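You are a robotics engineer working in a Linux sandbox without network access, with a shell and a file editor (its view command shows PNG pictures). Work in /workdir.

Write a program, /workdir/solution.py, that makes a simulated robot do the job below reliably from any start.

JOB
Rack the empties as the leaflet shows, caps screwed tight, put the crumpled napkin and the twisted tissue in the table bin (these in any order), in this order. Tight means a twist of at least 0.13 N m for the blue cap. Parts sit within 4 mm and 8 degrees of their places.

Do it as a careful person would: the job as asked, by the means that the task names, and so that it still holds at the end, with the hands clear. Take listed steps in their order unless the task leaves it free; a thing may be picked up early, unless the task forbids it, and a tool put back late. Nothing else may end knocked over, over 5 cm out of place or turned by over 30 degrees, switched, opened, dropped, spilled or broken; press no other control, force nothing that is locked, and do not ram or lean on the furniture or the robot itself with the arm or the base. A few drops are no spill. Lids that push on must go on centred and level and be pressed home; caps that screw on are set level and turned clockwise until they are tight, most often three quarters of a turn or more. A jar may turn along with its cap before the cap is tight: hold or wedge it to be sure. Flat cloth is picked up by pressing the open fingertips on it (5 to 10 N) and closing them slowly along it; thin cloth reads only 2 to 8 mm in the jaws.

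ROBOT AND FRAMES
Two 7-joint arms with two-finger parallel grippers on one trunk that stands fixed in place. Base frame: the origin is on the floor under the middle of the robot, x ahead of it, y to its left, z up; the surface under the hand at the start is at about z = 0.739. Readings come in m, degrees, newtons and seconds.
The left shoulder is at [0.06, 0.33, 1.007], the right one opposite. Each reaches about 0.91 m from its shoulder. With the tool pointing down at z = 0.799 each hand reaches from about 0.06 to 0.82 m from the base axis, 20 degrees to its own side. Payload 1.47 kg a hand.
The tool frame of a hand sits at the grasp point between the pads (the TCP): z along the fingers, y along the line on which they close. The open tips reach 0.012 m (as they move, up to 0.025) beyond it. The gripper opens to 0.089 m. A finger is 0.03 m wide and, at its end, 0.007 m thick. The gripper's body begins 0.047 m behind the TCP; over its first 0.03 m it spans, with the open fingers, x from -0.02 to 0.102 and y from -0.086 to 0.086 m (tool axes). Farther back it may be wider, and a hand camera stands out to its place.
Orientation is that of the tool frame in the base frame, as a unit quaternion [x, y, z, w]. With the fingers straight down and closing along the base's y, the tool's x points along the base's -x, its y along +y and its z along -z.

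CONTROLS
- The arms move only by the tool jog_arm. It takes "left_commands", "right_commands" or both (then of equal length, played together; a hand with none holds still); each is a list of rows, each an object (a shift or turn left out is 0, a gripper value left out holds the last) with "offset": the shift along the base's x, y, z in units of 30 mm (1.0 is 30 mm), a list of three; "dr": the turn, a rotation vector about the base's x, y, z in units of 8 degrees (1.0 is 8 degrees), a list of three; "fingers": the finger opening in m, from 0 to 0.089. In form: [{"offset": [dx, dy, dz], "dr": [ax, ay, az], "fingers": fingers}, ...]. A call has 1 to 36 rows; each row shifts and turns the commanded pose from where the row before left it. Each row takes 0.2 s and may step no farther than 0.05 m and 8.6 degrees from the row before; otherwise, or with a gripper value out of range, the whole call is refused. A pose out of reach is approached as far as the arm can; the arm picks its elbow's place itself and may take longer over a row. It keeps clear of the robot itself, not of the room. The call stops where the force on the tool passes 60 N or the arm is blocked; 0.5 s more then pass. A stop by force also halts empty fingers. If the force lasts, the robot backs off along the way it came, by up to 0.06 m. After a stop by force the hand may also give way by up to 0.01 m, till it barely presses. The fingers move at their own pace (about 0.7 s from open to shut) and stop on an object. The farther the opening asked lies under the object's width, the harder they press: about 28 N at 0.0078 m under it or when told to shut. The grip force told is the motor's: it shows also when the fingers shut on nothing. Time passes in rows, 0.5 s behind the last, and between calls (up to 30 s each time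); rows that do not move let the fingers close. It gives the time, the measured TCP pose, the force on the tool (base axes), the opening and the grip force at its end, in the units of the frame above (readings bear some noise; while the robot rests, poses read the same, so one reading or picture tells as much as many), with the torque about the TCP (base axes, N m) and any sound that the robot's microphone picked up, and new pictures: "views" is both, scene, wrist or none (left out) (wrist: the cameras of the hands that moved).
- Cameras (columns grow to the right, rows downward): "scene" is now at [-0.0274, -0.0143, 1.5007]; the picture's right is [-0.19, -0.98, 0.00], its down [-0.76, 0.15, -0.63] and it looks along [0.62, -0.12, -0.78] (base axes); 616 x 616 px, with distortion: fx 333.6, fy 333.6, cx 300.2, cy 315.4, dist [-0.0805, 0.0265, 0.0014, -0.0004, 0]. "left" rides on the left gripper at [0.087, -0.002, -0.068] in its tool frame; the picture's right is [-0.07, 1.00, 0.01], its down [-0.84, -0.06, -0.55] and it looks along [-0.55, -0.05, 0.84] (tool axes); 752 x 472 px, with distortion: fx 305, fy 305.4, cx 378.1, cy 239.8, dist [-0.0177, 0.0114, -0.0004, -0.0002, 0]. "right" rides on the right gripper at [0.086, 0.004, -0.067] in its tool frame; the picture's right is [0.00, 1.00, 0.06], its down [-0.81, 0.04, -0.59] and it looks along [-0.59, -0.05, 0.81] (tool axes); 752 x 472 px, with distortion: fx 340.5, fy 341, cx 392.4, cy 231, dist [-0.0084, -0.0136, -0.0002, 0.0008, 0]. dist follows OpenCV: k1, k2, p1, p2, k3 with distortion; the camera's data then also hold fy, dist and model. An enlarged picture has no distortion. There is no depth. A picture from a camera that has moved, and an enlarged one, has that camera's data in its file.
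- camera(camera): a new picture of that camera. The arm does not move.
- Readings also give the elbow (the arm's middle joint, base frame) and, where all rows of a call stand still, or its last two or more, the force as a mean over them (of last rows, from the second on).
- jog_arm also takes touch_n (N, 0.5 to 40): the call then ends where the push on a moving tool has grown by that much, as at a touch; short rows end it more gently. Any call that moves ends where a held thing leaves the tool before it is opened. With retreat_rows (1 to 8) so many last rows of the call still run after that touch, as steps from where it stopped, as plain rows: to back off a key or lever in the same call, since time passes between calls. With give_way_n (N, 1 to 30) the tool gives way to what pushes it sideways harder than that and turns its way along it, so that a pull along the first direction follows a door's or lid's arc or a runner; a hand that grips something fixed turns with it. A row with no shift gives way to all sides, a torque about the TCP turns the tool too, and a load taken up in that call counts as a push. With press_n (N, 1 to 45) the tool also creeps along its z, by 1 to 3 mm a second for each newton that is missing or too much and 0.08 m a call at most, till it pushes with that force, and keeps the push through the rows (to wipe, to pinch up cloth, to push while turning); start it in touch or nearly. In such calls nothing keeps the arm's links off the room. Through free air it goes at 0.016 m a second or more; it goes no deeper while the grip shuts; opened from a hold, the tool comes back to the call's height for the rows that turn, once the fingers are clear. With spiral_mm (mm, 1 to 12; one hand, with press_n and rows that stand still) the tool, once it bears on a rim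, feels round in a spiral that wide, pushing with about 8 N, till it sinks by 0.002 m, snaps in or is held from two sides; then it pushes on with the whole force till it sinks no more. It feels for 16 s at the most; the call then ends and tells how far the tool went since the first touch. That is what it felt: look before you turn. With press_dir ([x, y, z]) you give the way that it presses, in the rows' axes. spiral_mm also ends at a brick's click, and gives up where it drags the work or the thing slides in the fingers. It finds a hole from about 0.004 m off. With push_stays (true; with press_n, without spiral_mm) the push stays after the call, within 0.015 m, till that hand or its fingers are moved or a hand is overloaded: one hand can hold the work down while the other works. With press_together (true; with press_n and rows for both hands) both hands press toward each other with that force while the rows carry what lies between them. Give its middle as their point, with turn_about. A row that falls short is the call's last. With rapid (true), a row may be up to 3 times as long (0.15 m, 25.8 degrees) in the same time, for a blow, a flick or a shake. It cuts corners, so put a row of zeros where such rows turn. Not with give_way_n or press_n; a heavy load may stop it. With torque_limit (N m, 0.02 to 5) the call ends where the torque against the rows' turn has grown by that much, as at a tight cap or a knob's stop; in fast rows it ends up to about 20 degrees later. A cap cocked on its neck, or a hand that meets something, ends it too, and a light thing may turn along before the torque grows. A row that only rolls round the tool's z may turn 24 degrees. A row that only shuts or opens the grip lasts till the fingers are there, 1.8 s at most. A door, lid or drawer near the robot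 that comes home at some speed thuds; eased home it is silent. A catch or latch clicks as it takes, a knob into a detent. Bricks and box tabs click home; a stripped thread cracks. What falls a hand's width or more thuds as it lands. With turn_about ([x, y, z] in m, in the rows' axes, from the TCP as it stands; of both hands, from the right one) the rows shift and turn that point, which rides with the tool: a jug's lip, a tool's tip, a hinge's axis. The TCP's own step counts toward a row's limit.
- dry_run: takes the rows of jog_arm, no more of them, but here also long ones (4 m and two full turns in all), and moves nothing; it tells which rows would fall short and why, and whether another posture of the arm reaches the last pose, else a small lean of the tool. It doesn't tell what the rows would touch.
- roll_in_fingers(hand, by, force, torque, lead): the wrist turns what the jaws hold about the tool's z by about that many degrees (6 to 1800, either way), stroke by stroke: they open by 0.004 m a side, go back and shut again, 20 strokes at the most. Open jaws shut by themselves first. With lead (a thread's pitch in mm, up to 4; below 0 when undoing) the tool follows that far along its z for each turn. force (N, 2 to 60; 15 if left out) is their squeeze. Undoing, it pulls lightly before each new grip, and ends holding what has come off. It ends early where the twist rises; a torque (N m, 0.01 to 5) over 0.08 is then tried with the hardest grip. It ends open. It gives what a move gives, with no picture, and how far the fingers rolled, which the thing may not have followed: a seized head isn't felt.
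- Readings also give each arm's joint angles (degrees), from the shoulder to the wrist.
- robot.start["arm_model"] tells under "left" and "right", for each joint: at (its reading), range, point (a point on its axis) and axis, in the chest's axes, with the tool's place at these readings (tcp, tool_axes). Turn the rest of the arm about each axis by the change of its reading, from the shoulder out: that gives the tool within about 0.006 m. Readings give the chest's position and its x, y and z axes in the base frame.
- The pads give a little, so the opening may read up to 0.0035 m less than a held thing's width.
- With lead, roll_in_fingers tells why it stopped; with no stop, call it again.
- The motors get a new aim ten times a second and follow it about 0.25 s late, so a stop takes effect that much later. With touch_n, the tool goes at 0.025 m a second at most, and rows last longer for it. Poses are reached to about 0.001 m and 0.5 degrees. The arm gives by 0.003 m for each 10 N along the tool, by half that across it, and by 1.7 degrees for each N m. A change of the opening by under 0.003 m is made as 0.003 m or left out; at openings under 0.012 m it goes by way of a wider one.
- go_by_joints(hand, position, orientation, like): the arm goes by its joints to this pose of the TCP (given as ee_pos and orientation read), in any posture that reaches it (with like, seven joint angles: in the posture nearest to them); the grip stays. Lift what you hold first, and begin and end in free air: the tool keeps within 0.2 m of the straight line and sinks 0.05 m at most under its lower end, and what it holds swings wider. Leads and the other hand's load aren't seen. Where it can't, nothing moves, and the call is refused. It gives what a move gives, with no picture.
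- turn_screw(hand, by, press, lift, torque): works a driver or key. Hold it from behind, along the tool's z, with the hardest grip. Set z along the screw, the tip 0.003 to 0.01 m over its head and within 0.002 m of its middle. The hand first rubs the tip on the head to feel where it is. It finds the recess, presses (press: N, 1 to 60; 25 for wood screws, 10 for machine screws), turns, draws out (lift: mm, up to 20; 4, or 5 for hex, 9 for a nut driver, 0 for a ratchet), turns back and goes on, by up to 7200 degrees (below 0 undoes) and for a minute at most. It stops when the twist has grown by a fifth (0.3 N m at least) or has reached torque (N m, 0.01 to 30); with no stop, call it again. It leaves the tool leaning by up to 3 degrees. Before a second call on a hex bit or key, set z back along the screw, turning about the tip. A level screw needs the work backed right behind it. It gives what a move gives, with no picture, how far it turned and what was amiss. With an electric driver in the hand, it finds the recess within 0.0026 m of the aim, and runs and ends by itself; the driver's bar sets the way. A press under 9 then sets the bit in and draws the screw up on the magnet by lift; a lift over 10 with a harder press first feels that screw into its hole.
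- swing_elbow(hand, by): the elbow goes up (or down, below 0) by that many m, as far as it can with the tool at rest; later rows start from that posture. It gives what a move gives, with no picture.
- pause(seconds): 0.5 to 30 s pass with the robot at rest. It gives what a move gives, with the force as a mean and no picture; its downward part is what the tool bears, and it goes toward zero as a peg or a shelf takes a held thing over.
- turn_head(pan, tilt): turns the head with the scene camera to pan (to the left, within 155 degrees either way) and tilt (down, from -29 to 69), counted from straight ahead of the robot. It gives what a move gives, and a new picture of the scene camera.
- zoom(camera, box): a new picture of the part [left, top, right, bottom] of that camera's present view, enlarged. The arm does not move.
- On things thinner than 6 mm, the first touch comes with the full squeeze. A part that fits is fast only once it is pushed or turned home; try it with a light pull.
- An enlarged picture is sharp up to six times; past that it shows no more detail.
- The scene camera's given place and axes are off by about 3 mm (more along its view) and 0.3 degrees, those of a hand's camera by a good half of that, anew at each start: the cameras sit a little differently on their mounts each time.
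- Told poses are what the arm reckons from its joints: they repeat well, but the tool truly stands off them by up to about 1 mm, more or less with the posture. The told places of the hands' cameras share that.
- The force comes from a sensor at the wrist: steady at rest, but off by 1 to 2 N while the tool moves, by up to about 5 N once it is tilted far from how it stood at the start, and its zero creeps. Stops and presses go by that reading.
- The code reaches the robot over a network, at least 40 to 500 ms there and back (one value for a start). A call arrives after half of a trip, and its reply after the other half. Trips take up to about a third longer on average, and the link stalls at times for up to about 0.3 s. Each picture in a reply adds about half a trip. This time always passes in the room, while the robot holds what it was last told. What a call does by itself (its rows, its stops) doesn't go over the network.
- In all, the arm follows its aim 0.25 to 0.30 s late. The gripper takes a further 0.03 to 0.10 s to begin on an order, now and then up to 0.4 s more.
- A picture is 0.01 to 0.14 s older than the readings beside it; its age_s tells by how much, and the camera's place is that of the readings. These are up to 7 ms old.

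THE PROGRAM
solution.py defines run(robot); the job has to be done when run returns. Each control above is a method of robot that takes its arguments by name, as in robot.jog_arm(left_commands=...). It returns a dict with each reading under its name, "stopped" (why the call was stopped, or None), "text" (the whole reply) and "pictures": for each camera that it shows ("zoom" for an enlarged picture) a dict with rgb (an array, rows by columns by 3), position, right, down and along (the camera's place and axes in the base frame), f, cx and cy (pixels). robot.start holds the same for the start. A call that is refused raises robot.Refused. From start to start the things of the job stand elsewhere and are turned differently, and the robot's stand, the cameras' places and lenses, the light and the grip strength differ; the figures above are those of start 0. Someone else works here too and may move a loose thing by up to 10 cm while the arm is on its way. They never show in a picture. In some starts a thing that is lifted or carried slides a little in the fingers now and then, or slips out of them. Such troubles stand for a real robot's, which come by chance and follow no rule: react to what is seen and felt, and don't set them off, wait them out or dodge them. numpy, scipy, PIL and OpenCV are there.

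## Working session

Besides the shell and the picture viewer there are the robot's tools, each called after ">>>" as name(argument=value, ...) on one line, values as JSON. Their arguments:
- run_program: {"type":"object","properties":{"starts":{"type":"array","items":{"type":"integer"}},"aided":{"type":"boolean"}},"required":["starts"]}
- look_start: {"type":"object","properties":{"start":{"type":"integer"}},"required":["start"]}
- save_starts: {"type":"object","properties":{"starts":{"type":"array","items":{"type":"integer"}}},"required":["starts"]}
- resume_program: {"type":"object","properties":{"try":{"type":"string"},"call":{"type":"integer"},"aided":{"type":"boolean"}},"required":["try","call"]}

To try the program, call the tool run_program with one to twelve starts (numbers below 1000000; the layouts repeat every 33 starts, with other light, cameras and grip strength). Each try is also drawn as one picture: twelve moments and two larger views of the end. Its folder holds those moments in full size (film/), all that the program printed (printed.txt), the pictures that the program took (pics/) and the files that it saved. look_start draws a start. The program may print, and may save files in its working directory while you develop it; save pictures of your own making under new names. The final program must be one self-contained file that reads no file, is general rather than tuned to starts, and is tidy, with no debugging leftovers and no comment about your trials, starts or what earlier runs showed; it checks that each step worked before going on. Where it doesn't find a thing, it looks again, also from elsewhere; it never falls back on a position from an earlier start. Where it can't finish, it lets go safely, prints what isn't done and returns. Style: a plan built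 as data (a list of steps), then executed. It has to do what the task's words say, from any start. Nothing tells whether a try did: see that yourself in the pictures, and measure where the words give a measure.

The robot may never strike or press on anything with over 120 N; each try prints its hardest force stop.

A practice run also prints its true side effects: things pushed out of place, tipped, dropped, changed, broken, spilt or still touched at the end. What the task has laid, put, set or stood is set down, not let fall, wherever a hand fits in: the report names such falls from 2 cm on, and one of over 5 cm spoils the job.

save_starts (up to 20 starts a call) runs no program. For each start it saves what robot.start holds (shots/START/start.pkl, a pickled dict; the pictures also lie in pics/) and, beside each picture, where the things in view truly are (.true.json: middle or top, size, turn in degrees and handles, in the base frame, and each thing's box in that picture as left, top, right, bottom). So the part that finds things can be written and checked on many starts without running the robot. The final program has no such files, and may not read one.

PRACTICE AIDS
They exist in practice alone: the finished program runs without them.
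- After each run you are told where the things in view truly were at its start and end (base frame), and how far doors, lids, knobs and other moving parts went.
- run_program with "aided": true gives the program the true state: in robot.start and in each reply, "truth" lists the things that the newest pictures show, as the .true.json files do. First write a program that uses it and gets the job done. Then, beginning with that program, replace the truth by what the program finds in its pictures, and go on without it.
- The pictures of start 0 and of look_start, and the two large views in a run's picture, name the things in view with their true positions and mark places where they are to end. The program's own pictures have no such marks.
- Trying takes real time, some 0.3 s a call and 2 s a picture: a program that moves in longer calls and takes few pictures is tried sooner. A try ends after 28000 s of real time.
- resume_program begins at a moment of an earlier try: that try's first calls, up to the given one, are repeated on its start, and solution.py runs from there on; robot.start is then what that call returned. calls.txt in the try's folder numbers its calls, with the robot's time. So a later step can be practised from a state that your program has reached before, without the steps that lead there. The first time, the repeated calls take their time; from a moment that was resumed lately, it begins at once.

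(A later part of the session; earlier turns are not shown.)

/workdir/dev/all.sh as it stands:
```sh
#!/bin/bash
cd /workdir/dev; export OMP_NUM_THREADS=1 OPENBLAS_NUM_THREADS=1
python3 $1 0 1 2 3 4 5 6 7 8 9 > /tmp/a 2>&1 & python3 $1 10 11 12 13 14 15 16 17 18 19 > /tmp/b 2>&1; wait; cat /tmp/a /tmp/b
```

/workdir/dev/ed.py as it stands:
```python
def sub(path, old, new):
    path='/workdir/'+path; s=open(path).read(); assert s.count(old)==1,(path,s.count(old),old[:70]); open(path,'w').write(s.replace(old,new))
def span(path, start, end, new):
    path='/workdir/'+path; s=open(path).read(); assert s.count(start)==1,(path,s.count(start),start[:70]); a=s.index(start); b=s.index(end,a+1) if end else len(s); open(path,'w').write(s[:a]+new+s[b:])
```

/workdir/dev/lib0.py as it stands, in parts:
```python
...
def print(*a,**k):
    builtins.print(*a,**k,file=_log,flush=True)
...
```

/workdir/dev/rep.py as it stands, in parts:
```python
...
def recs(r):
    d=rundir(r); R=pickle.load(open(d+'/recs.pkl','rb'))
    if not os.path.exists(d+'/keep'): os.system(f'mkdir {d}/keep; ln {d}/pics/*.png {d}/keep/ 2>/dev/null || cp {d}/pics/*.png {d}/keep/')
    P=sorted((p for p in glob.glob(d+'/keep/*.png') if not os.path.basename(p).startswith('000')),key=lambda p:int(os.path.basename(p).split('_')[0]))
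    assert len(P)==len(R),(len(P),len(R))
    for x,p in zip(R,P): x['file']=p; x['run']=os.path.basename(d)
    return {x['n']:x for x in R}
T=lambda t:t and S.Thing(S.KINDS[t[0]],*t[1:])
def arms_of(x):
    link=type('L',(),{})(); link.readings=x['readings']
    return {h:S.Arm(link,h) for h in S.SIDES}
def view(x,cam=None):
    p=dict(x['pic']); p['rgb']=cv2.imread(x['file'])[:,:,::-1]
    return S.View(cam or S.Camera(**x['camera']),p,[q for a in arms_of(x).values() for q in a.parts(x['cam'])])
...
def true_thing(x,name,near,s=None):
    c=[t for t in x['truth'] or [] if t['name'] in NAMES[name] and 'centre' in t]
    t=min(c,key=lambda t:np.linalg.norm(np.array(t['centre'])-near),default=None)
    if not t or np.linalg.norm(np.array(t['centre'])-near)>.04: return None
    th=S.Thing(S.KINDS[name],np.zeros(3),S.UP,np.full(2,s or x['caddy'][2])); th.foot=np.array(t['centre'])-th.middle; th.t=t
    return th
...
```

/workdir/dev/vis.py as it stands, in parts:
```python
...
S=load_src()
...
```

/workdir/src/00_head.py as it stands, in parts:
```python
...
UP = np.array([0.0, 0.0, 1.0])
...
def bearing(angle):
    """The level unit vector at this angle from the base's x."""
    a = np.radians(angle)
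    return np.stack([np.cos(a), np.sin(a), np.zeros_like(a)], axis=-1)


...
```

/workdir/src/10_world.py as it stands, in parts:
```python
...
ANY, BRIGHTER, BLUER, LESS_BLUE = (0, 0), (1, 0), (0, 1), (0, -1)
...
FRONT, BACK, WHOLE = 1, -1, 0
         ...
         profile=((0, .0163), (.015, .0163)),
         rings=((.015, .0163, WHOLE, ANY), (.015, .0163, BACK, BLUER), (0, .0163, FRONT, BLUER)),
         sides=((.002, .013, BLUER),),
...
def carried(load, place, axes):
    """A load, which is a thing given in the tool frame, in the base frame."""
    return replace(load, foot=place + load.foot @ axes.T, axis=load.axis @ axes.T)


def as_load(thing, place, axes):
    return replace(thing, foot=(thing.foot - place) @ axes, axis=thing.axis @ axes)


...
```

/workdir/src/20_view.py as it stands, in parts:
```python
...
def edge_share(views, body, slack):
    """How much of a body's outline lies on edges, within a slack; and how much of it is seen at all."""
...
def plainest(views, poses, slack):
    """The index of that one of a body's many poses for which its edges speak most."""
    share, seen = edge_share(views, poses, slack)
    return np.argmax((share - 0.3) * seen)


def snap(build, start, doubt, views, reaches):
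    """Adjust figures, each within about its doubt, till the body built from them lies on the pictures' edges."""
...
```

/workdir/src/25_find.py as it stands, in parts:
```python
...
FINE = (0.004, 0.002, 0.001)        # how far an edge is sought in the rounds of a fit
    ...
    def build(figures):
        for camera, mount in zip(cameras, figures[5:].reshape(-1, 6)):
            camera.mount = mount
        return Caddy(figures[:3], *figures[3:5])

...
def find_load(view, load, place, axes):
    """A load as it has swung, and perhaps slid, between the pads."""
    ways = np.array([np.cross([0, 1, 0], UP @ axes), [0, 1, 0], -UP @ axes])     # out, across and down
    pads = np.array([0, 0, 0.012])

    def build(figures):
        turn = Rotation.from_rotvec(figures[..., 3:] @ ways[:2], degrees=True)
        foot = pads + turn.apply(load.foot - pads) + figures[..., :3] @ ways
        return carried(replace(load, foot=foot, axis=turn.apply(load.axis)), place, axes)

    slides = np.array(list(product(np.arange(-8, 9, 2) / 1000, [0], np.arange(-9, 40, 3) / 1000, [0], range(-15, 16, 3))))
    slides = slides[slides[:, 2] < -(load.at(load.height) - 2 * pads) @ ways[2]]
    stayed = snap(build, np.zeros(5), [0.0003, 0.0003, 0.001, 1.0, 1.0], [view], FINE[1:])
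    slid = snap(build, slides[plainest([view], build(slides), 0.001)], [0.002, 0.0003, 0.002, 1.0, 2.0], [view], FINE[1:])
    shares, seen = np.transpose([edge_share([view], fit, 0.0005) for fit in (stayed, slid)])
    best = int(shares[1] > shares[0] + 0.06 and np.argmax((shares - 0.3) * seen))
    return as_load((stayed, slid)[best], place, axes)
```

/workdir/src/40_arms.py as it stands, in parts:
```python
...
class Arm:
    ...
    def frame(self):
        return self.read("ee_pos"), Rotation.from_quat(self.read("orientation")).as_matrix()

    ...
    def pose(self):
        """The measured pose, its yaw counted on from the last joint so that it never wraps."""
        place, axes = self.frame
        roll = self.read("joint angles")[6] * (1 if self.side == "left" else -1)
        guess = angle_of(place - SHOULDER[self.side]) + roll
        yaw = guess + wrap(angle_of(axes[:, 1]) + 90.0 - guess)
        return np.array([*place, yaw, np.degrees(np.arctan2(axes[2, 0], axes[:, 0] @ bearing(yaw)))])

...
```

View /workdir/out/a.png

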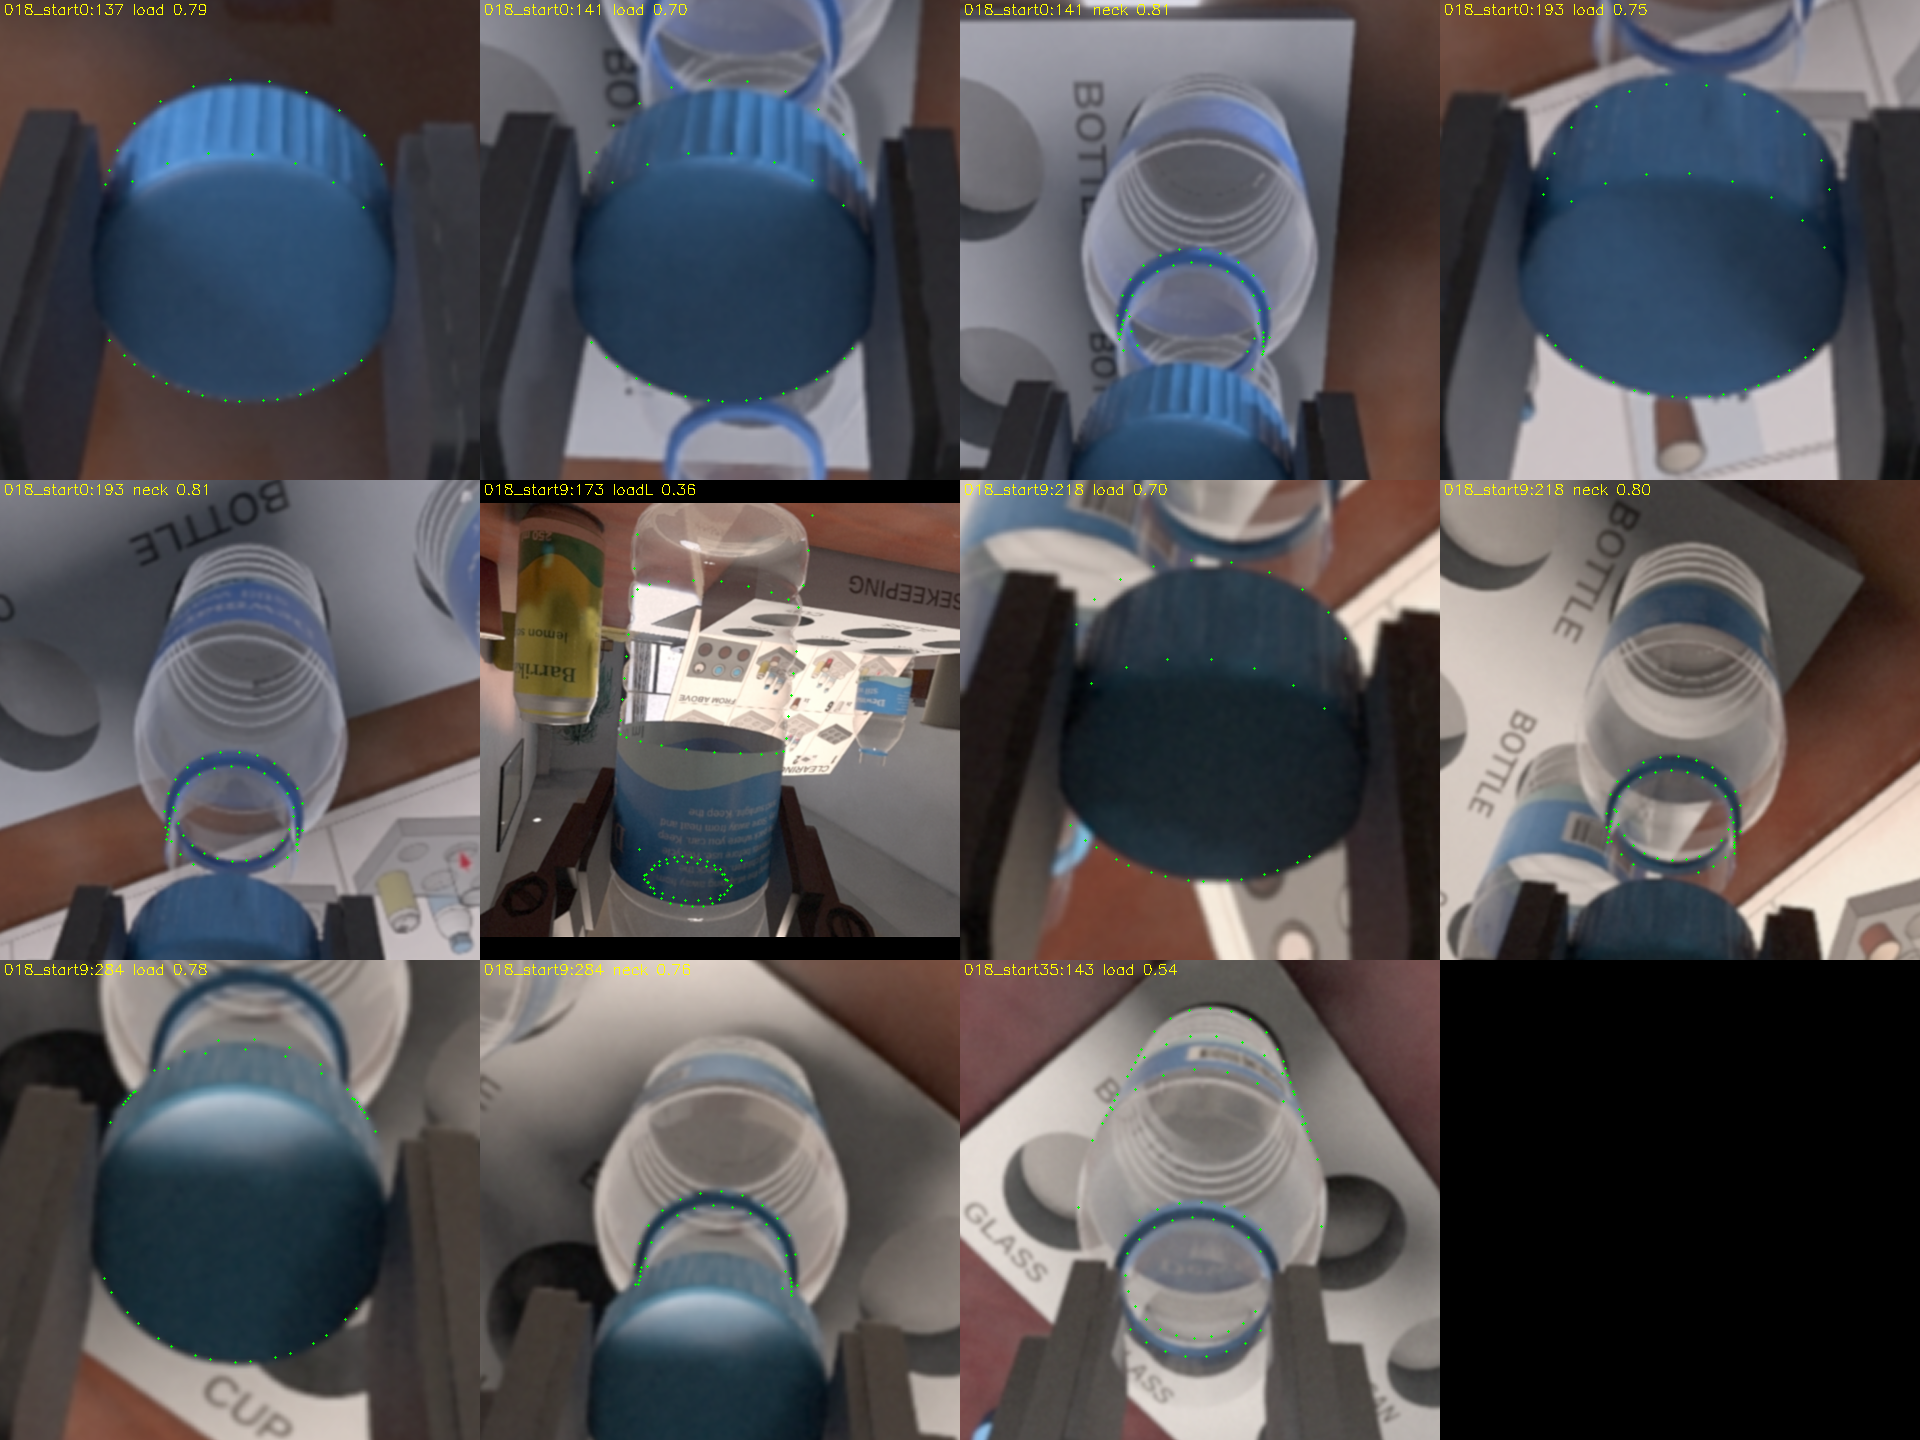

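```bash
cd /workdir/dev && python3 - <<'EOF'
from ed import *
sub('src/10_world.py','rings=((.015, .0163, WHOLE, ANY), (.015, .0163, BACK, BLUER), (0, .0163, FRONT, BLUER)),','''rings=((.0147, .0160, BACK, ANY), (.0147, .0160, BACK, BLUER), (.015, .0148, FRONT, ANY),
                (.0003, .0158, FRONT, ANY), (.0003, .0158, FRONT, BLUER)),''')
span('src/25_find.py','    stayed = snap(build',None,'''    stayed = snap(build, np.zeros(5), [0.0004, 0.0003, 0.001, 1.0, 1.0], [view], FINE)
    slid = snap(build, slides[plainest([view], build(slides), 0.001)], [0.002, 0.0003, 0.002, 1.0, 2.0], [view], FINE)
    gain = edge_share([view], slid, 0.0007)[0] - edge_share([view], stayed, 0.0007)[0]
    return as_load(slid if gain > 0.12 else stayed, place, axes)


''')
EOF
cat > t_slide.py <<'EOF'
from rep import *
from collections import defaultdict
runs=[a for a in sys.argv[1:] if a[0]=='0']; kinds=[a for a in sys.argv[1:] if a[0]!='0']; out=defaultdict(list); cnt=defaultdict(int)
for r in runs:
    for n,x in recs(r).items():
        if ('load',) not in x.get('tags',[]) or not x['truth']: continue
        a=arms_of(x)[x['cam']]; L=T(x['loads'][x['cam']]); b=S.carried(L,*a.frame); k=L.kind.name
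        t=true_thing(x,k,b.middle)
        if (kinds and k not in kinds) or not t or t.t['tilt']>1: continue
        if k=='bottle' and abs(L.foot@L.axis)<.8*L.height: k='bottleL'
        cnt[r,k]+=1
        if cnt[r,k]>6: continue
        v=view(x); L0=S.as_load(t,*a.frame); up=S.UP@a.frame[1]; o=np.cross([0,1,0],up)
        for name,d,sw in (('none',0*up,0),('down3',.003*up,0),('down8',.008*up,0),('out3',.003*o,0),('in5',-.005*o,0),('swing6',0*up,6)):
            Rr=Rotation.from_rotvec([0,sw,0],degrees=True); P=np.array([0,0,.012])
            f=S.carried(S.find_load(v,replace(L0,foot=P+Rr.apply(L0.foot-P)+d,axis=Rr.apply(L0.axis)),*a.frame),*a.frame); e=(f.middle-t.middle)*1000
            out[k,name].append((e@S.bearing(a.pose[3]),e[2],np.degrees(np.arcsin(f.axis@S.bearing(a.pose[3])))))
for k in sorted({k for k,_ in out}):
    print(f'{k:8}',len(out[k,'none']),' | '.join(nm+' '+' '.join(f'{m:.1f}±{s:.1f}' for m,s in zip(np.mean(out[kk,nm],0),np.std(out[kk,nm],0))) for kk,nm in out if kk==k))
EOF
export OMP_NUM_THREADS=1 OPENBLAS_NUM_THREADS=1; python3 t_slide.py 018_start0 018_start35 018_start9 bottle > /tmp/a & python3 t_slide.py 018_start0 018_start35 018_start9 cap can glass cup; wait; cat /tmp/a
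```

```text
can      3 none 0.0±0.1 -0.2±0.0 -0.2±0.2 | down3 0.2±0.1 0.2±0.0 -0.1±0.1 | down8 -2.6±1.6 -9.5±8.2 2.2±5.1 | out3 -2.2±0.6 -1.6±0.0 -0.4±0.6 | in5 3.1±0.7 0.0±1.0 1.9±0.7 | swing6 2.2±2.2 -0.3±0.7 -3.0±1.7
cap      11 none 0.0±0.2 0.5±0.6 0.3±0.2 | down3 0.4±0.2 1.5±0.9 -0.1±0.3 | down8 -2.1±2.1 -1.4±3.2 6.8±4.6 | out3 -1.6±2.0 -0.5±2.6 3.3±4.4 | in5 0.2±2.6 0.6±2.4 5.1±4.0 | swing6 0.4±0.9 1.1±1.6 -3.2±4.2
cup      6 none -0.5±0.2 0.4±0.1 0.9±0.1 | down3 0.9±1.4 1.8±0.2 -2.0±3.1 | down8 -1.6±2.9 -2.3±3.6 -2.6±2.0 | out3 -2.2±0.3 -1.5±0.5 -0.6±0.2 | in5 -0.3±3.4 -0.7±3.7 -2.9±3.3 | swing6 1.1±2.6 0.0±1.0 -4.2±2.4
glass    6 none -0.1±0.2 0.5±0.5 -0.1±0.4 | down3 0.1±0.2 1.0±0.5 -0.2±0.4 | down8 -0.6±0.5 1.0±2.8 -0.5±0.3 | out3 -1.9±0.3 -1.0±0.6 -1.2±0.4 | in5 -0.1±2.0 0.4±1.1 -0.3±0.5 | swing6 1.2±1.4 0.9±0.9 -3.2±2.1
bottle   18 none -0.2±0.6 -0.6±0.5 0.2±0.4 | down3 0.2±0.6 0.8±0.7 0.1±0.4 | down8 -1.2±1.3 -3.2±2.6 -0.1±0.8 | out3 -1.3±0.9 -2.8±1.1 -0.5±0.7 | in5 -0.6±1.5 -1.8±2.4 0.3±1.0 | swing6 1.0±4.0 -1.8±2.6 -1.4±2.2
bottleL  10 none -0.4±0.5 0.3±0.7 0.5±0.7 | down3 -0.5±1.2 1.4±1.0 0.1±0.4 | down8 -1.2±1.9 -4.3±9.2 -2.4±6.3 | out3 -1.8±0.9 -5.8±12.9 -0.3±5.2 | in5 1.3±3.3 -0.3±1.1 0.8±0.6 | swing6 -0.8±2.0 0.4±0.9 -0.5±3.0
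```

```bash
cd /workdir/dev && export OMP_NUM_THREADS=1 OPENBLAS_NUM_THREADS=1; cat > /tmp/mem.py <<'EOF'
import sys,resource,runpy
sys.argv=sys.argv[1:]; sys.path.insert(0,'.'); runpy.run_path(sys.argv[0],run_name='__main__'); print('peak MB',resource.getrusage(0).ru_maxrss//1024)
EOF
python3 /tmp/mem.py t_things.py 1 5 13 | cut -c100-; ./all.sh t_plan.py | cut -c1-200; free -m | head -2; ./build
```

```text
Traceback (most recent call last):
  File "/workdir/dev/t_plan.py", line 21, in <module>
    landing=S.Drop(w.bin) if st.thing=='paper' else S.Neck(w.racked(st).foot,0.04) if st.thing=='cap' else S.Stand(w.racked(st).foot,0.06)
            ~~~~~~^^^^^^^
TypeError: Drop.__init__() missing 1 required positional argument: 'height'
Traceback (most recent call last):
  File "/workdir/dev/t_plan.py", line 21, in <module>
    landing=S.Drop(w.bin) if st.thing=='paper' else S.Neck(w.racked(st).foot,0.04) if st.thing=='cap' else S.Stand(w.racked(st).foot,0.06)
            ~~~~~~^^^^^^^
TypeError: Drop.__init__() missing 1 required positional argument: 'height'
               total        used        free      shared  buff/cache   available
Mem:            3984         357        3254          13         595        3627
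1924 solution.pyTraceback (most recent call last):
  File "/tmp/mem.py", line 2, in <module>
    sys.argv=sys.argv[1:]; sys.path.insert(0,'.'); runpy.run_path(sys.argv[0],run_name='__main__'); print('peak MB',resource.getrusage(0).ru_maxrss//1024)
                                                   ~~~~~~~~~~~~~~^^^^^^^^^^^^^^^^^^^^^^^^^^^^^^^^^
  File "<frozen runpy>", line 294, in run_path
  File "<frozen runpy>", line 98, in _run_module_code
  File "<frozen runpy>", line 88, in _run_code
  File "t_things.py", line 11, in <module>
    f,_=S.find_again(use,w,th,.008)
        ^^^^^^^^^^^^
AttributeError: module 'solution' has no attribute 'find_again'
```

```bash
cd /workdir/dev && export OMP_NUM_THREADS=1 OPENBLAS_NUM_THREADS=1; sed -i 's/f,_=S.find_again(use,w,th,.008)/f=S.follow(use,w,th); out+="" if f else "LOST"; f=f or th/' t_things.py; sed -i "s/landing=S.Drop(w.bin) if.*/landing=S.landing_of(w,st)/" t_plan.py; python3 /tmp/mem.py t_things.py 1 5 13 | rev | cut -c1-110 | rev; ./all.sh t_plan.py | cut -c1-170
```

```text
 0 bo-r8 bo-r-65>bo-r0 ca-r8/120 ca-r0/290 ca-r0 gl-l16 gl-r16 cu-l32 pa-l0 pa-l0 15
 1 bo-r0 bo-r-65>bo-r0 ca-r0/280 ca-r24/250 ca-l32 gl-r0 gl-r0 cu-l8 pa-l16 pa-l-10 15
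 2 bo-r8 bo-r-65>bo-r0 ca-l16/120 ca-r0/280 ca-r16 gl-r0 gl-l8 cu-r16 pa-l0 pa-r0 20
 3 bo-r16 bo-l-65>bo-l0 ca-l0/280 ca-l0/280 ca-l16 gl-r16 gl-r24 cu-r8 pa-l0 pa-l0 19
 4 bo-r16 bo-r-65>bo-r0 ca-r16/90 ca-r0/280 ca-r0 gl-r8 gl-l32 cu-r16 pa-l16 pa-l-20 13
 5 bo-r8 bo-l-65>bo-r16 ca-r16/140 ca-r16/110 ca-r16 gl-l16 gl-r8 cu-r8 pa-l0 pa-l0 15
 6 bo-r48 bo-l-55>bo-l16 ca-l16/120 ca-l8/100 ca-r8 gl-l8 gl-l0 cu-r0 pa-l0 pa-l0 16
 7 bo-r0 bo-l-55>bo-r0 ca-r0/280 ca-r16/270 ca-r0 gl-l-10 gl-r0 cu-r0 pa-l0 pa-l0 20
 8 bo-r16 bo-r-65>bo-r8 ca-l16/130 ca-r0/280 ca-r0 gl-l16 gl-r16 cu-r8 pa-l0 pa-l0 16
 9 bo-l0 bo-r75>bo-l8 ca-l0/280 ca-l16/130 ca-r32 gl-l8 gl-l8 cu-r32 pa-l0 pa-l8 18
10 early:ca-r8 bo-r0 bo-r-55>bo-r0 ca-r0/280 ca-r8/280 ca-r0 gl-r0 gl-l-10 cu-r8 pa-l16 pa-l32 17
11 bo-l24 bo-r-55>bo-r16 ca-l24/70 ca-r16/90 ca-r24 gl-r16 gl-r0 cu-l8 pa-l0 pa-l0 15
12 bo-r16 ca-r0>bo-r-65>bo-r16 ca-l16/120 ca-r16/120 ca-r8 gl-r8 gl-l8 cu-r8 pa-l8 pa-l0 14
13 bo-r8 bo-r-65>bo-r0 ca-r0/280 ca-r-10/300 ca-r0 gl-r8 gl-r40 cu-r16 pa-r16 pa-l24>pa-r0 13
14 bo-r0 bo-r-65>bo-r8 ca-r0/290 ca-r0/280 ca-r8 gl-l16 gl-r8 cu-r0 pa-r0 pa-l0>pa-r0 15
15 bo-r8 bo-r-65>bo-r0 ca-l0/280 ca-r0/280 ca-r0 gl-r8 gl-l0 cu-r8 pa-l-10 pa-l16 15
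16 bo-r24 bo-r-65>bo-r8 ca-l8/110 ca-r16/130 ca-r0 gl-r8 gl-r16 cu-l8 pa-l0 pa-l0 17
17 bo-r16 bo-r-55>bo-r16 ca-r24/110 ca-r16/80 ca-l16>ca-r16 gl-l-10 gl-r24 cu-r8 pa-l0 pa-l0 15
18 bo-r24 bo-r-55>bo-r8 ca-r24/80 ca-r16/120 ca-l40>ca-r0 gl-r8 gl-r8 cu-r0 pa-l0 pa-l24 15
19 bo-l24 bo-r-55>bo-r0 ca-l0/280 ca-r0/280 ca-r0 gl-l0 gl-r16 cu-l8 pa-l8 pa-l-10 15bash: rev: command not found
bash: rev: command not found
Traceback (most recent call last):
  File "/tmp/mem.py", line 2, in <module>
    sys.argv=sys.argv[1:]; sys.path.insert(0,'.'); runpy.run_path(sys.argv[0],run_name='__main__'); print('peak MB',resource.getrusage(0).ru_maxrss//1024)
                                                   ~~~~~~~~~~~~~~^^^^^^^^^^^^^^^^^^^^^^^^^^^^^^^^^
  File "t_things.py", line 18, in <module>
    print(out,p and p.middle,dict(w.missing()) or '',round(t1),flush=True)
    ~~~~~^^^^^^^^^^^^^^^^^^^^^^^^^^^^^^^^^^^^^^^^^^^^^^^^^^^^^^^^^^^^^^^^^
BrokenPipeError: [Errno 32] Broken pipe
Exception ignored on flushing sys.stdout:
BrokenPipeError: [Errno 32] Broken pipe
```

```bash
cd /workdir/dev && export OMP_NUM_THREADS=1 OPENBLAS_NUM_THREADS=1; python3 /tmp/mem.py t_things.py 1 5 13 | sed 's/^.*|gla/gla/'; python3 t_things.py 2 9 11| grep -c LOST; ./build
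```

```text
gla 80 2 (0 11 0 3 31 32 0 0) None  17
gla 77 0 (18 17 0 0 21 21 0 0) None  17
gla 81 3 (14 13 5 3 19 20 5 3) None  17
peak MB 649
0
1924 solution.py
```

>>> run_program(starts=[34,35,36,37,38,39], aided=true)

```text
start 34: the program ran to its end; ended at 733 s after 451 calls; force stops 0; side effects: clr can broken; picture: runs/019_start34/film.png
truly, at the start (base frame, m): drained bottle middle [0.591, -0.487, 0.813], turned -122.0 degrees; drained bottle middle [0.442, -0.469, 0.755], turned 143.0 degrees; drained can middle [0.819, 0.201, 0.795], turned -18.0 degrees; used tumbler middle [0.594, -0.376, 0.773], turned 46.0 degrees; used tumbler middle [0.465, -0.612, 0.773], turned -8.0 degrees; paper cup middle [0.421, 0.142, 0.765], turned 53.0 degrees; blue cap middle [0.449, -0.325, 0.737], turned 175.0 degrees; blue cap middle [0.52, 0.083, 0.737], turned 163.0 degrees; crumpled napkin middle [0.506, 0.261, 0.744]; twisted tissue middle [0.51, 0.137, 0.742]; table bin middle [0.64, 0.123, 0.795], turned -85.0 degrees; clearing caddy middle [0.606, -0.155, 0.749], turned -121.0 degrees
truly, at the end (base frame, m): drained bottle middle [0.69, -0.103, 0.819], turned 123.0 degrees; drained bottle middle [0.645, -0.178, 0.819], turned 180.0 degrees; drained can middle [0.819, 0.201, 0.795], turned -18.0 degrees; used tumbler middle [0.594, -0.376, 0.773], turned 46.0 degrees; used tumbler middle [0.465, -0.612, 0.773], turned -8.0 degrees; paper cup middle [0.421, 0.142, 0.765], turned 53.0 degrees; blue cap middle [0.69, -0.103, 0.898], turned 12.0 degrees; blue cap middle [0.645, -0.178, 0.898], turned 24.0 degrees; crumpled napkin middle [0.506, 0.261, 0.744]; twisted tissue middle [0.51, 0.137, 0.742]
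Done: get bearings
Done: free the hemmed in
Done: rack bottle (back left)
Done: rack bottle (back middle)
Done: screw on cap (back left)
screw on cap (back middle): the bottle is not where it was
Done: screw on cap (back middle)
rack can (back right): stopped in row 2 (left hand): the held thing left the tool; the commanded pose is now the measured one
rack can (back right): the can has moved
rack can (back right): the can has moved
rack can (back right): the fingers missed the can
rack can (back right): the fingers missed the can
rack can (back right): the fingers missed the can
rack can (back right): the can has moved
Not done: rack can (back right); rack glass (front left); rack glass (front middle); rack cup (front right); throw away paper; throw away paper; look it over

start 35: the program ran to its end; ended at 907 s after 491 calls; force stops 0; side effects: none; picture: runs/019_start35/film.png
truly, at the start (base frame, m): drained bottle middle [0.52, -0.308, 0.829], turned -56.0 degrees; drained bottle middle [0.473, -0.455, 0.769], turned 157.0 degrees; drained can middle [0.812, -0.236, 0.81], turned 22.0 degrees; used tumbler middle [0.672, 0.379, 0.787], turned -138.0 degrees; used tumbler middle [0.342, 0.046, 0.787], turned 121.0 degrees; paper cup middle [0.729, -0.249, 0.779], turned -51.0 degrees; blue cap middle [0.424, -0.015, 0.751], turned -180.0 degrees; blue cap middle [0.391, -0.26, 0.751], turned -133.0 degrees; crumpled napkin middle [0.376, 0.287, 0.757]; twisted tissue middle [0.414, 0.168, 0.755]; table bin middle [0.576, 0.194, 0.809], turned 17.0 degrees; clearing caddy middle [0.599, -0.078, 0.763], turned -111.0 degrees
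truly, at the end (base frame, m): drained bottle middle [0.674, -0.01, 0.835], turned -54.0 degrees; drained bottle middle [0.643, -0.094, 0.835], turned 133.0 degrees; drained can middle [0.61, -0.178, 0.816], turned 32.0 degrees; used tumbler middle [0.565, -0.065, 0.793], turned 165.0 degrees; used tumbler middle [0.597, 0.02, 0.793], turned 97.0 degrees; paper cup middle [0.533, -0.149, 0.785], turned -31.0 degrees; blue cap middle [0.643, -0.094, 0.916], turned 41.0 degrees; blue cap middle [0.674, -0.01, 0.916], turned 41.0 degrees; crumpled napkin middle [0.47, 0.075, 0.754]; table bin top [0.471, 0.044, 0.764], turned -25.0 degrees; twisted tissue middle [0.487, 0.003, 0.766]
Done: get bearings
Done: free the hemmed in
Done: rack bottle (back left)
Done: rack bottle (back middle)
Done: screw on cap (back left)
Done: screw on cap (back middle)
Done: rack can (back right)
Done: rack glass (front left)
Done: rack glass (front middle)
Done: rack cup (front right)
Done: throw away paper
throw away paper: the bin is not where it was
throw away paper: not all things are to be seen
throw away paper: not all things are to be seen
throw away paper: not all things are to be seen
throw away paper: no hand can bring it to its place
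throw away paper: not all things are to be seen
throw away paper: no hand can bring it to its place
Not done: throw away paper; look it over

start 36: the program ran to its end; ended at 949 s after 437 calls; force stops 0; side effects: none; picture: runs/019_start36/film.png
truly, at the start (base frame, m): drained bottle middle [0.664, -0.272, 0.837], turned 120.0 degrees; drained bottle middle [0.495, -0.333, 0.773], turned -175.0 degrees; drained can middle [0.532, 0.318, 0.817], turned -170.0 degrees; used tumbler middle [0.834, -0.292, 0.793], turned 37.0 degrees; used tumbler middle [0.661, -0.191, 0.793], turned -74.0 degrees; paper cup middle [0.394, 0.214, 0.784], turned 38.0 degrees; blue cap middle [0.457, -0.017, 0.754], turned 96.0 degrees; blue cap middle [0.394, 0.14, 0.754], turned 7.0 degrees; crumpled napkin middle [0.411, 0.367, 0.759]; twisted tissue middle [0.454, 0.25, 0.757]; table bin middle [0.684, 0.301, 0.814], turned -161.0 degrees; clearing caddy middle [0.631, 0.058, 0.767], turned -37.0 degrees
truly, at the end (base frame, m): drained bottle middle [0.585, 0.154, 0.844], turned 110.0 degrees; drained bottle middle [0.661, 0.097, 0.844], turned 74.0 degrees; drained can middle [0.737, 0.04, 0.823], turned 170.0 degrees; used tumbler middle [0.606, 0.026, 0.799], turned 138.0 degrees; used tumbler middle [0.531, 0.083, 0.799], turned -74.0 degrees; paper cup middle [0.684, -0.03, 0.791], turned -26.0 degrees; blue cap middle [0.585, 0.154, 0.93], turned 7.0 degrees; blue cap middle [0.661, 0.097, 0.93], turned -23.0 degrees; crumpled napkin middle [0.654, 0.278, 0.769]; table bin top [0.684, 0.301, 0.752], turned -161.0 degrees; twisted tissue middle [0.683, 0.299, 0.769]
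Done: get bearings
Done: free the hemmed in
Done: rack bottle (back left)
rack bottle (back middle): the left arm fell short of its aim
rack bottle (back middle): there is no clear way for the left arm
Done: rack bottle (back middle)
Done: screw on cap (back left)
Done: screw on cap (back middle)
rack can (back right): there is no clear way for the left arm
Done: rack can (back right)
Done: rack glass (front left)
Done: rack glass (front middle)
Done: rack cup (front right)
Done: throw away paper
Done: throw away paper
Done: look it over

start 37: the program ran to its end; ended at 819 s after 410 calls; force stops 0; side effects: none; picture: runs/019_start37/film.png
truly, at the start (base frame, m): drained bottle middle [0.741, -0.442, 0.826], turned 158.0 degrees; drained bottle middle [0.492, -0.538, 0.766], turned 173.0 degrees; drained can middle [0.672, -0.43, 0.807], turned -141.0 degrees; used tumbler middle [0.792, 0.239, 0.784], turned -95.0 degrees; used tumbler middle [0.553, 0.131, 0.784], turned -7.0 degrees; paper cup middle [0.708, -0.613, 0.776], turned 70.0 degrees; blue cap middle [0.534, -0.169, 0.748], turned 9.0 degrees; blue cap middle [0.575, -0.071, 0.748], turned -138.0 degrees; crumpled napkin middle [0.624, 0.214, 0.753]; twisted tissue middle [0.626, 0.089, 0.751]; clearing caddy middle [0.678, -0.221, 0.76], turned -118.0 degrees; table bin middle [0.74, 0.066, 0.805], turned -125.0 degrees
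truly, at the end (base frame, m): drained bottle middle [0.759, -0.161, 0.832], turned 159.0 degrees; drained bottle middle [0.719, -0.241, 0.832], turned 160.0 degrees; drained can middle [0.677, -0.323, 0.813], turned -111.0 degrees; used tumbler middle [0.644, -0.204, 0.79], turned -96.0 degrees; used tumbler middle [0.686, -0.123, 0.79], turned 57.0 degrees; paper cup middle [0.602, -0.284, 0.782], turned 89.0 degrees; blue cap middle [0.759, -0.161, 0.914], turned -76.0 degrees; blue cap middle [0.719, -0.241, 0.914], turned 66.0 degrees; crumpled napkin middle [0.708, 0.05, 0.764]; twisted tissue middle [0.748, 0.064, 0.759]
Done: get bearings
Done: free the hemmed in
Done: rack bottle (back left)
Done: rack bottle (back middle)
screw on cap (back left): the cap is not where it was
Done: screw on cap (back left)
Done: screw on cap (back middle)
Done: rack can (back right)
rack glass (front left): stopped in row 3 (right hand): the held thing left the tool; the commanded pose is now the measured one
Done: rack glass (front left)
Done: rack glass (front middle)
Done: rack cup (front right)
Done: throw away paper
Done: throw away paper
Done: look it over

start 38: the program ran to its end; ended at 1070 s after 794 calls; force stops 0; side effects: none; picture: runs/019_start38/film.png
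truly, at the start (base frame, m): drained bottle middle [0.751, -0.479, 0.826], turned 50.0 degrees; drained bottle middle [0.439, -0.302, 0.762], turned 163.0 degrees; drained can middle [0.58, -0.347, 0.806], turned -99.0 degrees; used tumbler middle [0.727, 0.261, 0.782], turned 64.0 degrees; used tumbler middle [0.605, -0.426, 0.782], turned 1.0 degrees; paper cup middle [0.61, 0.082, 0.774], turned 154.0 degrees; blue cap middle [0.569, 0.032, 0.744], turned 122.0 degrees; blue cap middle [0.513, -0.017, 0.744], turned 87.0 degrees; crumpled napkin middle [0.629, 0.271, 0.749]; twisted tissue middle [0.621, 0.147, 0.747]; clearing caddy middle [0.703, -0.159, 0.757], turned -56.0 degrees; table bin middle [0.834, 0.138, 0.806], turned -3.0 degrees
truly, at the end (base frame, m): drained bottle middle [0.689, -0.053, 0.832], turned 0.0 degrees; drained bottle middle [0.743, -0.134, 0.832], turned 42.0 degrees; drained can middle [0.58, -0.347, 0.806], turned -99.0 degrees; used tumbler middle [0.727, 0.261, 0.782], turned 64.0 degrees; used tumbler middle [0.605, -0.426, 0.782], turned 1.0 degrees; paper cup middle [0.61, 0.082, 0.774], turned 154.0 degrees; blue cap middle [0.689, -0.053, 0.918], turned -91.0 degrees; blue cap middle [0.465, -0.184, 0.744], turned -85.0 degrees; crumpled napkin middle [0.629, 0.271, 0.749]; twisted tissue middle [0.621, 0.147, 0.747]
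Done: get bearings
Done: free the hemmed in
Done: rack bottle (back left)
Done: rack bottle (back middle)
Done: screw on cap (back left)
screw on cap (back middle): stopped in row 4 (right hand): the held thing left the tool; the commanded pose is now the measured one
screw on cap (back middle): it does not go all the way down
screw on cap (back middle): it does not go all the way down
screw on cap (back middle): it does not go all the way down
screw on cap (back middle): it does not go all the way down
screw on cap (back middle): it does not go all the way down
screw on cap (back middle): it does not go all the way down
Not done: screw on cap (back middle); rack can (back right); rack glass (front left); rack glass (front middle); rack cup (front right); throw away paper; throw away paper; look it over

start 39: the program ran to its end; ended at 745 s after 425 calls; force stops 0; side effects: none; picture: runs/019_start39/film.png
truly, at the start (base frame, m): drained bottle middle [0.827, -0.21, 0.817], turned -83.0 degrees; drained bottle middle [0.589, -0.251, 0.76], turned 176.0 degrees; drained can middle [0.747, -0.129, 0.799], turned 95.0 degrees; used tumbler middle [0.662, 0.471, 0.777], turned 73.0 degrees; used tumbler middle [0.528, -0.055, 0.777], turned -115.0 degrees; paper cup middle [0.705, -0.228, 0.77], turned -87.0 degrees; blue cap middle [0.504, 0.056, 0.743], turned -142.0 degrees; blue cap middle [0.463, 0.207, 0.743], turned 17.0 degrees; crumpled napkin middle [0.465, 0.46, 0.749]; twisted tissue middle [0.511, 0.344, 0.747]; clearing caddy middle [0.678, 0.114, 0.755], turned -109.0 degrees; table bin middle [0.679, 0.351, 0.796], turned 175.0 degrees
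truly, at the end (base frame, m): drained bottle middle [0.748, 0.182, 0.823], turned -112.0 degrees; drained bottle middle [0.719, 0.1, 0.823], turned -86.0 degrees; drained can middle [0.692, 0.018, 0.805], turned 105.0 degrees; used tumbler middle [0.645, 0.126, 0.783], turned -67.0 degrees; used tumbler middle [0.674, 0.207, 0.783], turned -55.0 degrees; paper cup middle [0.617, 0.046, 0.776], turned 23.0 degrees; blue cap middle [0.748, 0.182, 0.901], turned 151.0 degrees; blue cap middle [0.719, 0.1, 0.901], turned -114.0 degrees; crumpled napkin middle [0.666, 0.335, 0.757]; table bin top [0.679, 0.351, 0.741], turned 175.0 degrees; twisted tissue middle [0.683, 0.349, 0.765]
Done: get bearings
Done: free the hemmed in
rack bottle (back left): the caddy is not where it was
Done: rack bottle (back left)
Done: rack bottle (back middle)
Done: screw on cap (back left)
Done: screw on cap (back middle)
Done: rack can (back right)
Done: rack glass (front left)
Done: rack glass (front middle)
Done: rack cup (front right)
Done: throw away paper
Done: throw away paper
Done: look it over
```

```bash
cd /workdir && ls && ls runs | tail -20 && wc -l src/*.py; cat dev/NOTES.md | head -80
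```

```text
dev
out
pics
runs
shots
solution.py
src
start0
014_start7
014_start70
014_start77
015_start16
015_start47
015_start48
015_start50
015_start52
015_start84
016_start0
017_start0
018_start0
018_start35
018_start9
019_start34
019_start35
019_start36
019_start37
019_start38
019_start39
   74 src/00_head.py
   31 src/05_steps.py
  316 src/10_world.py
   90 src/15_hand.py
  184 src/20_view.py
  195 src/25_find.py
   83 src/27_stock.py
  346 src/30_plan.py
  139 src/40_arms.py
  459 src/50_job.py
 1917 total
```

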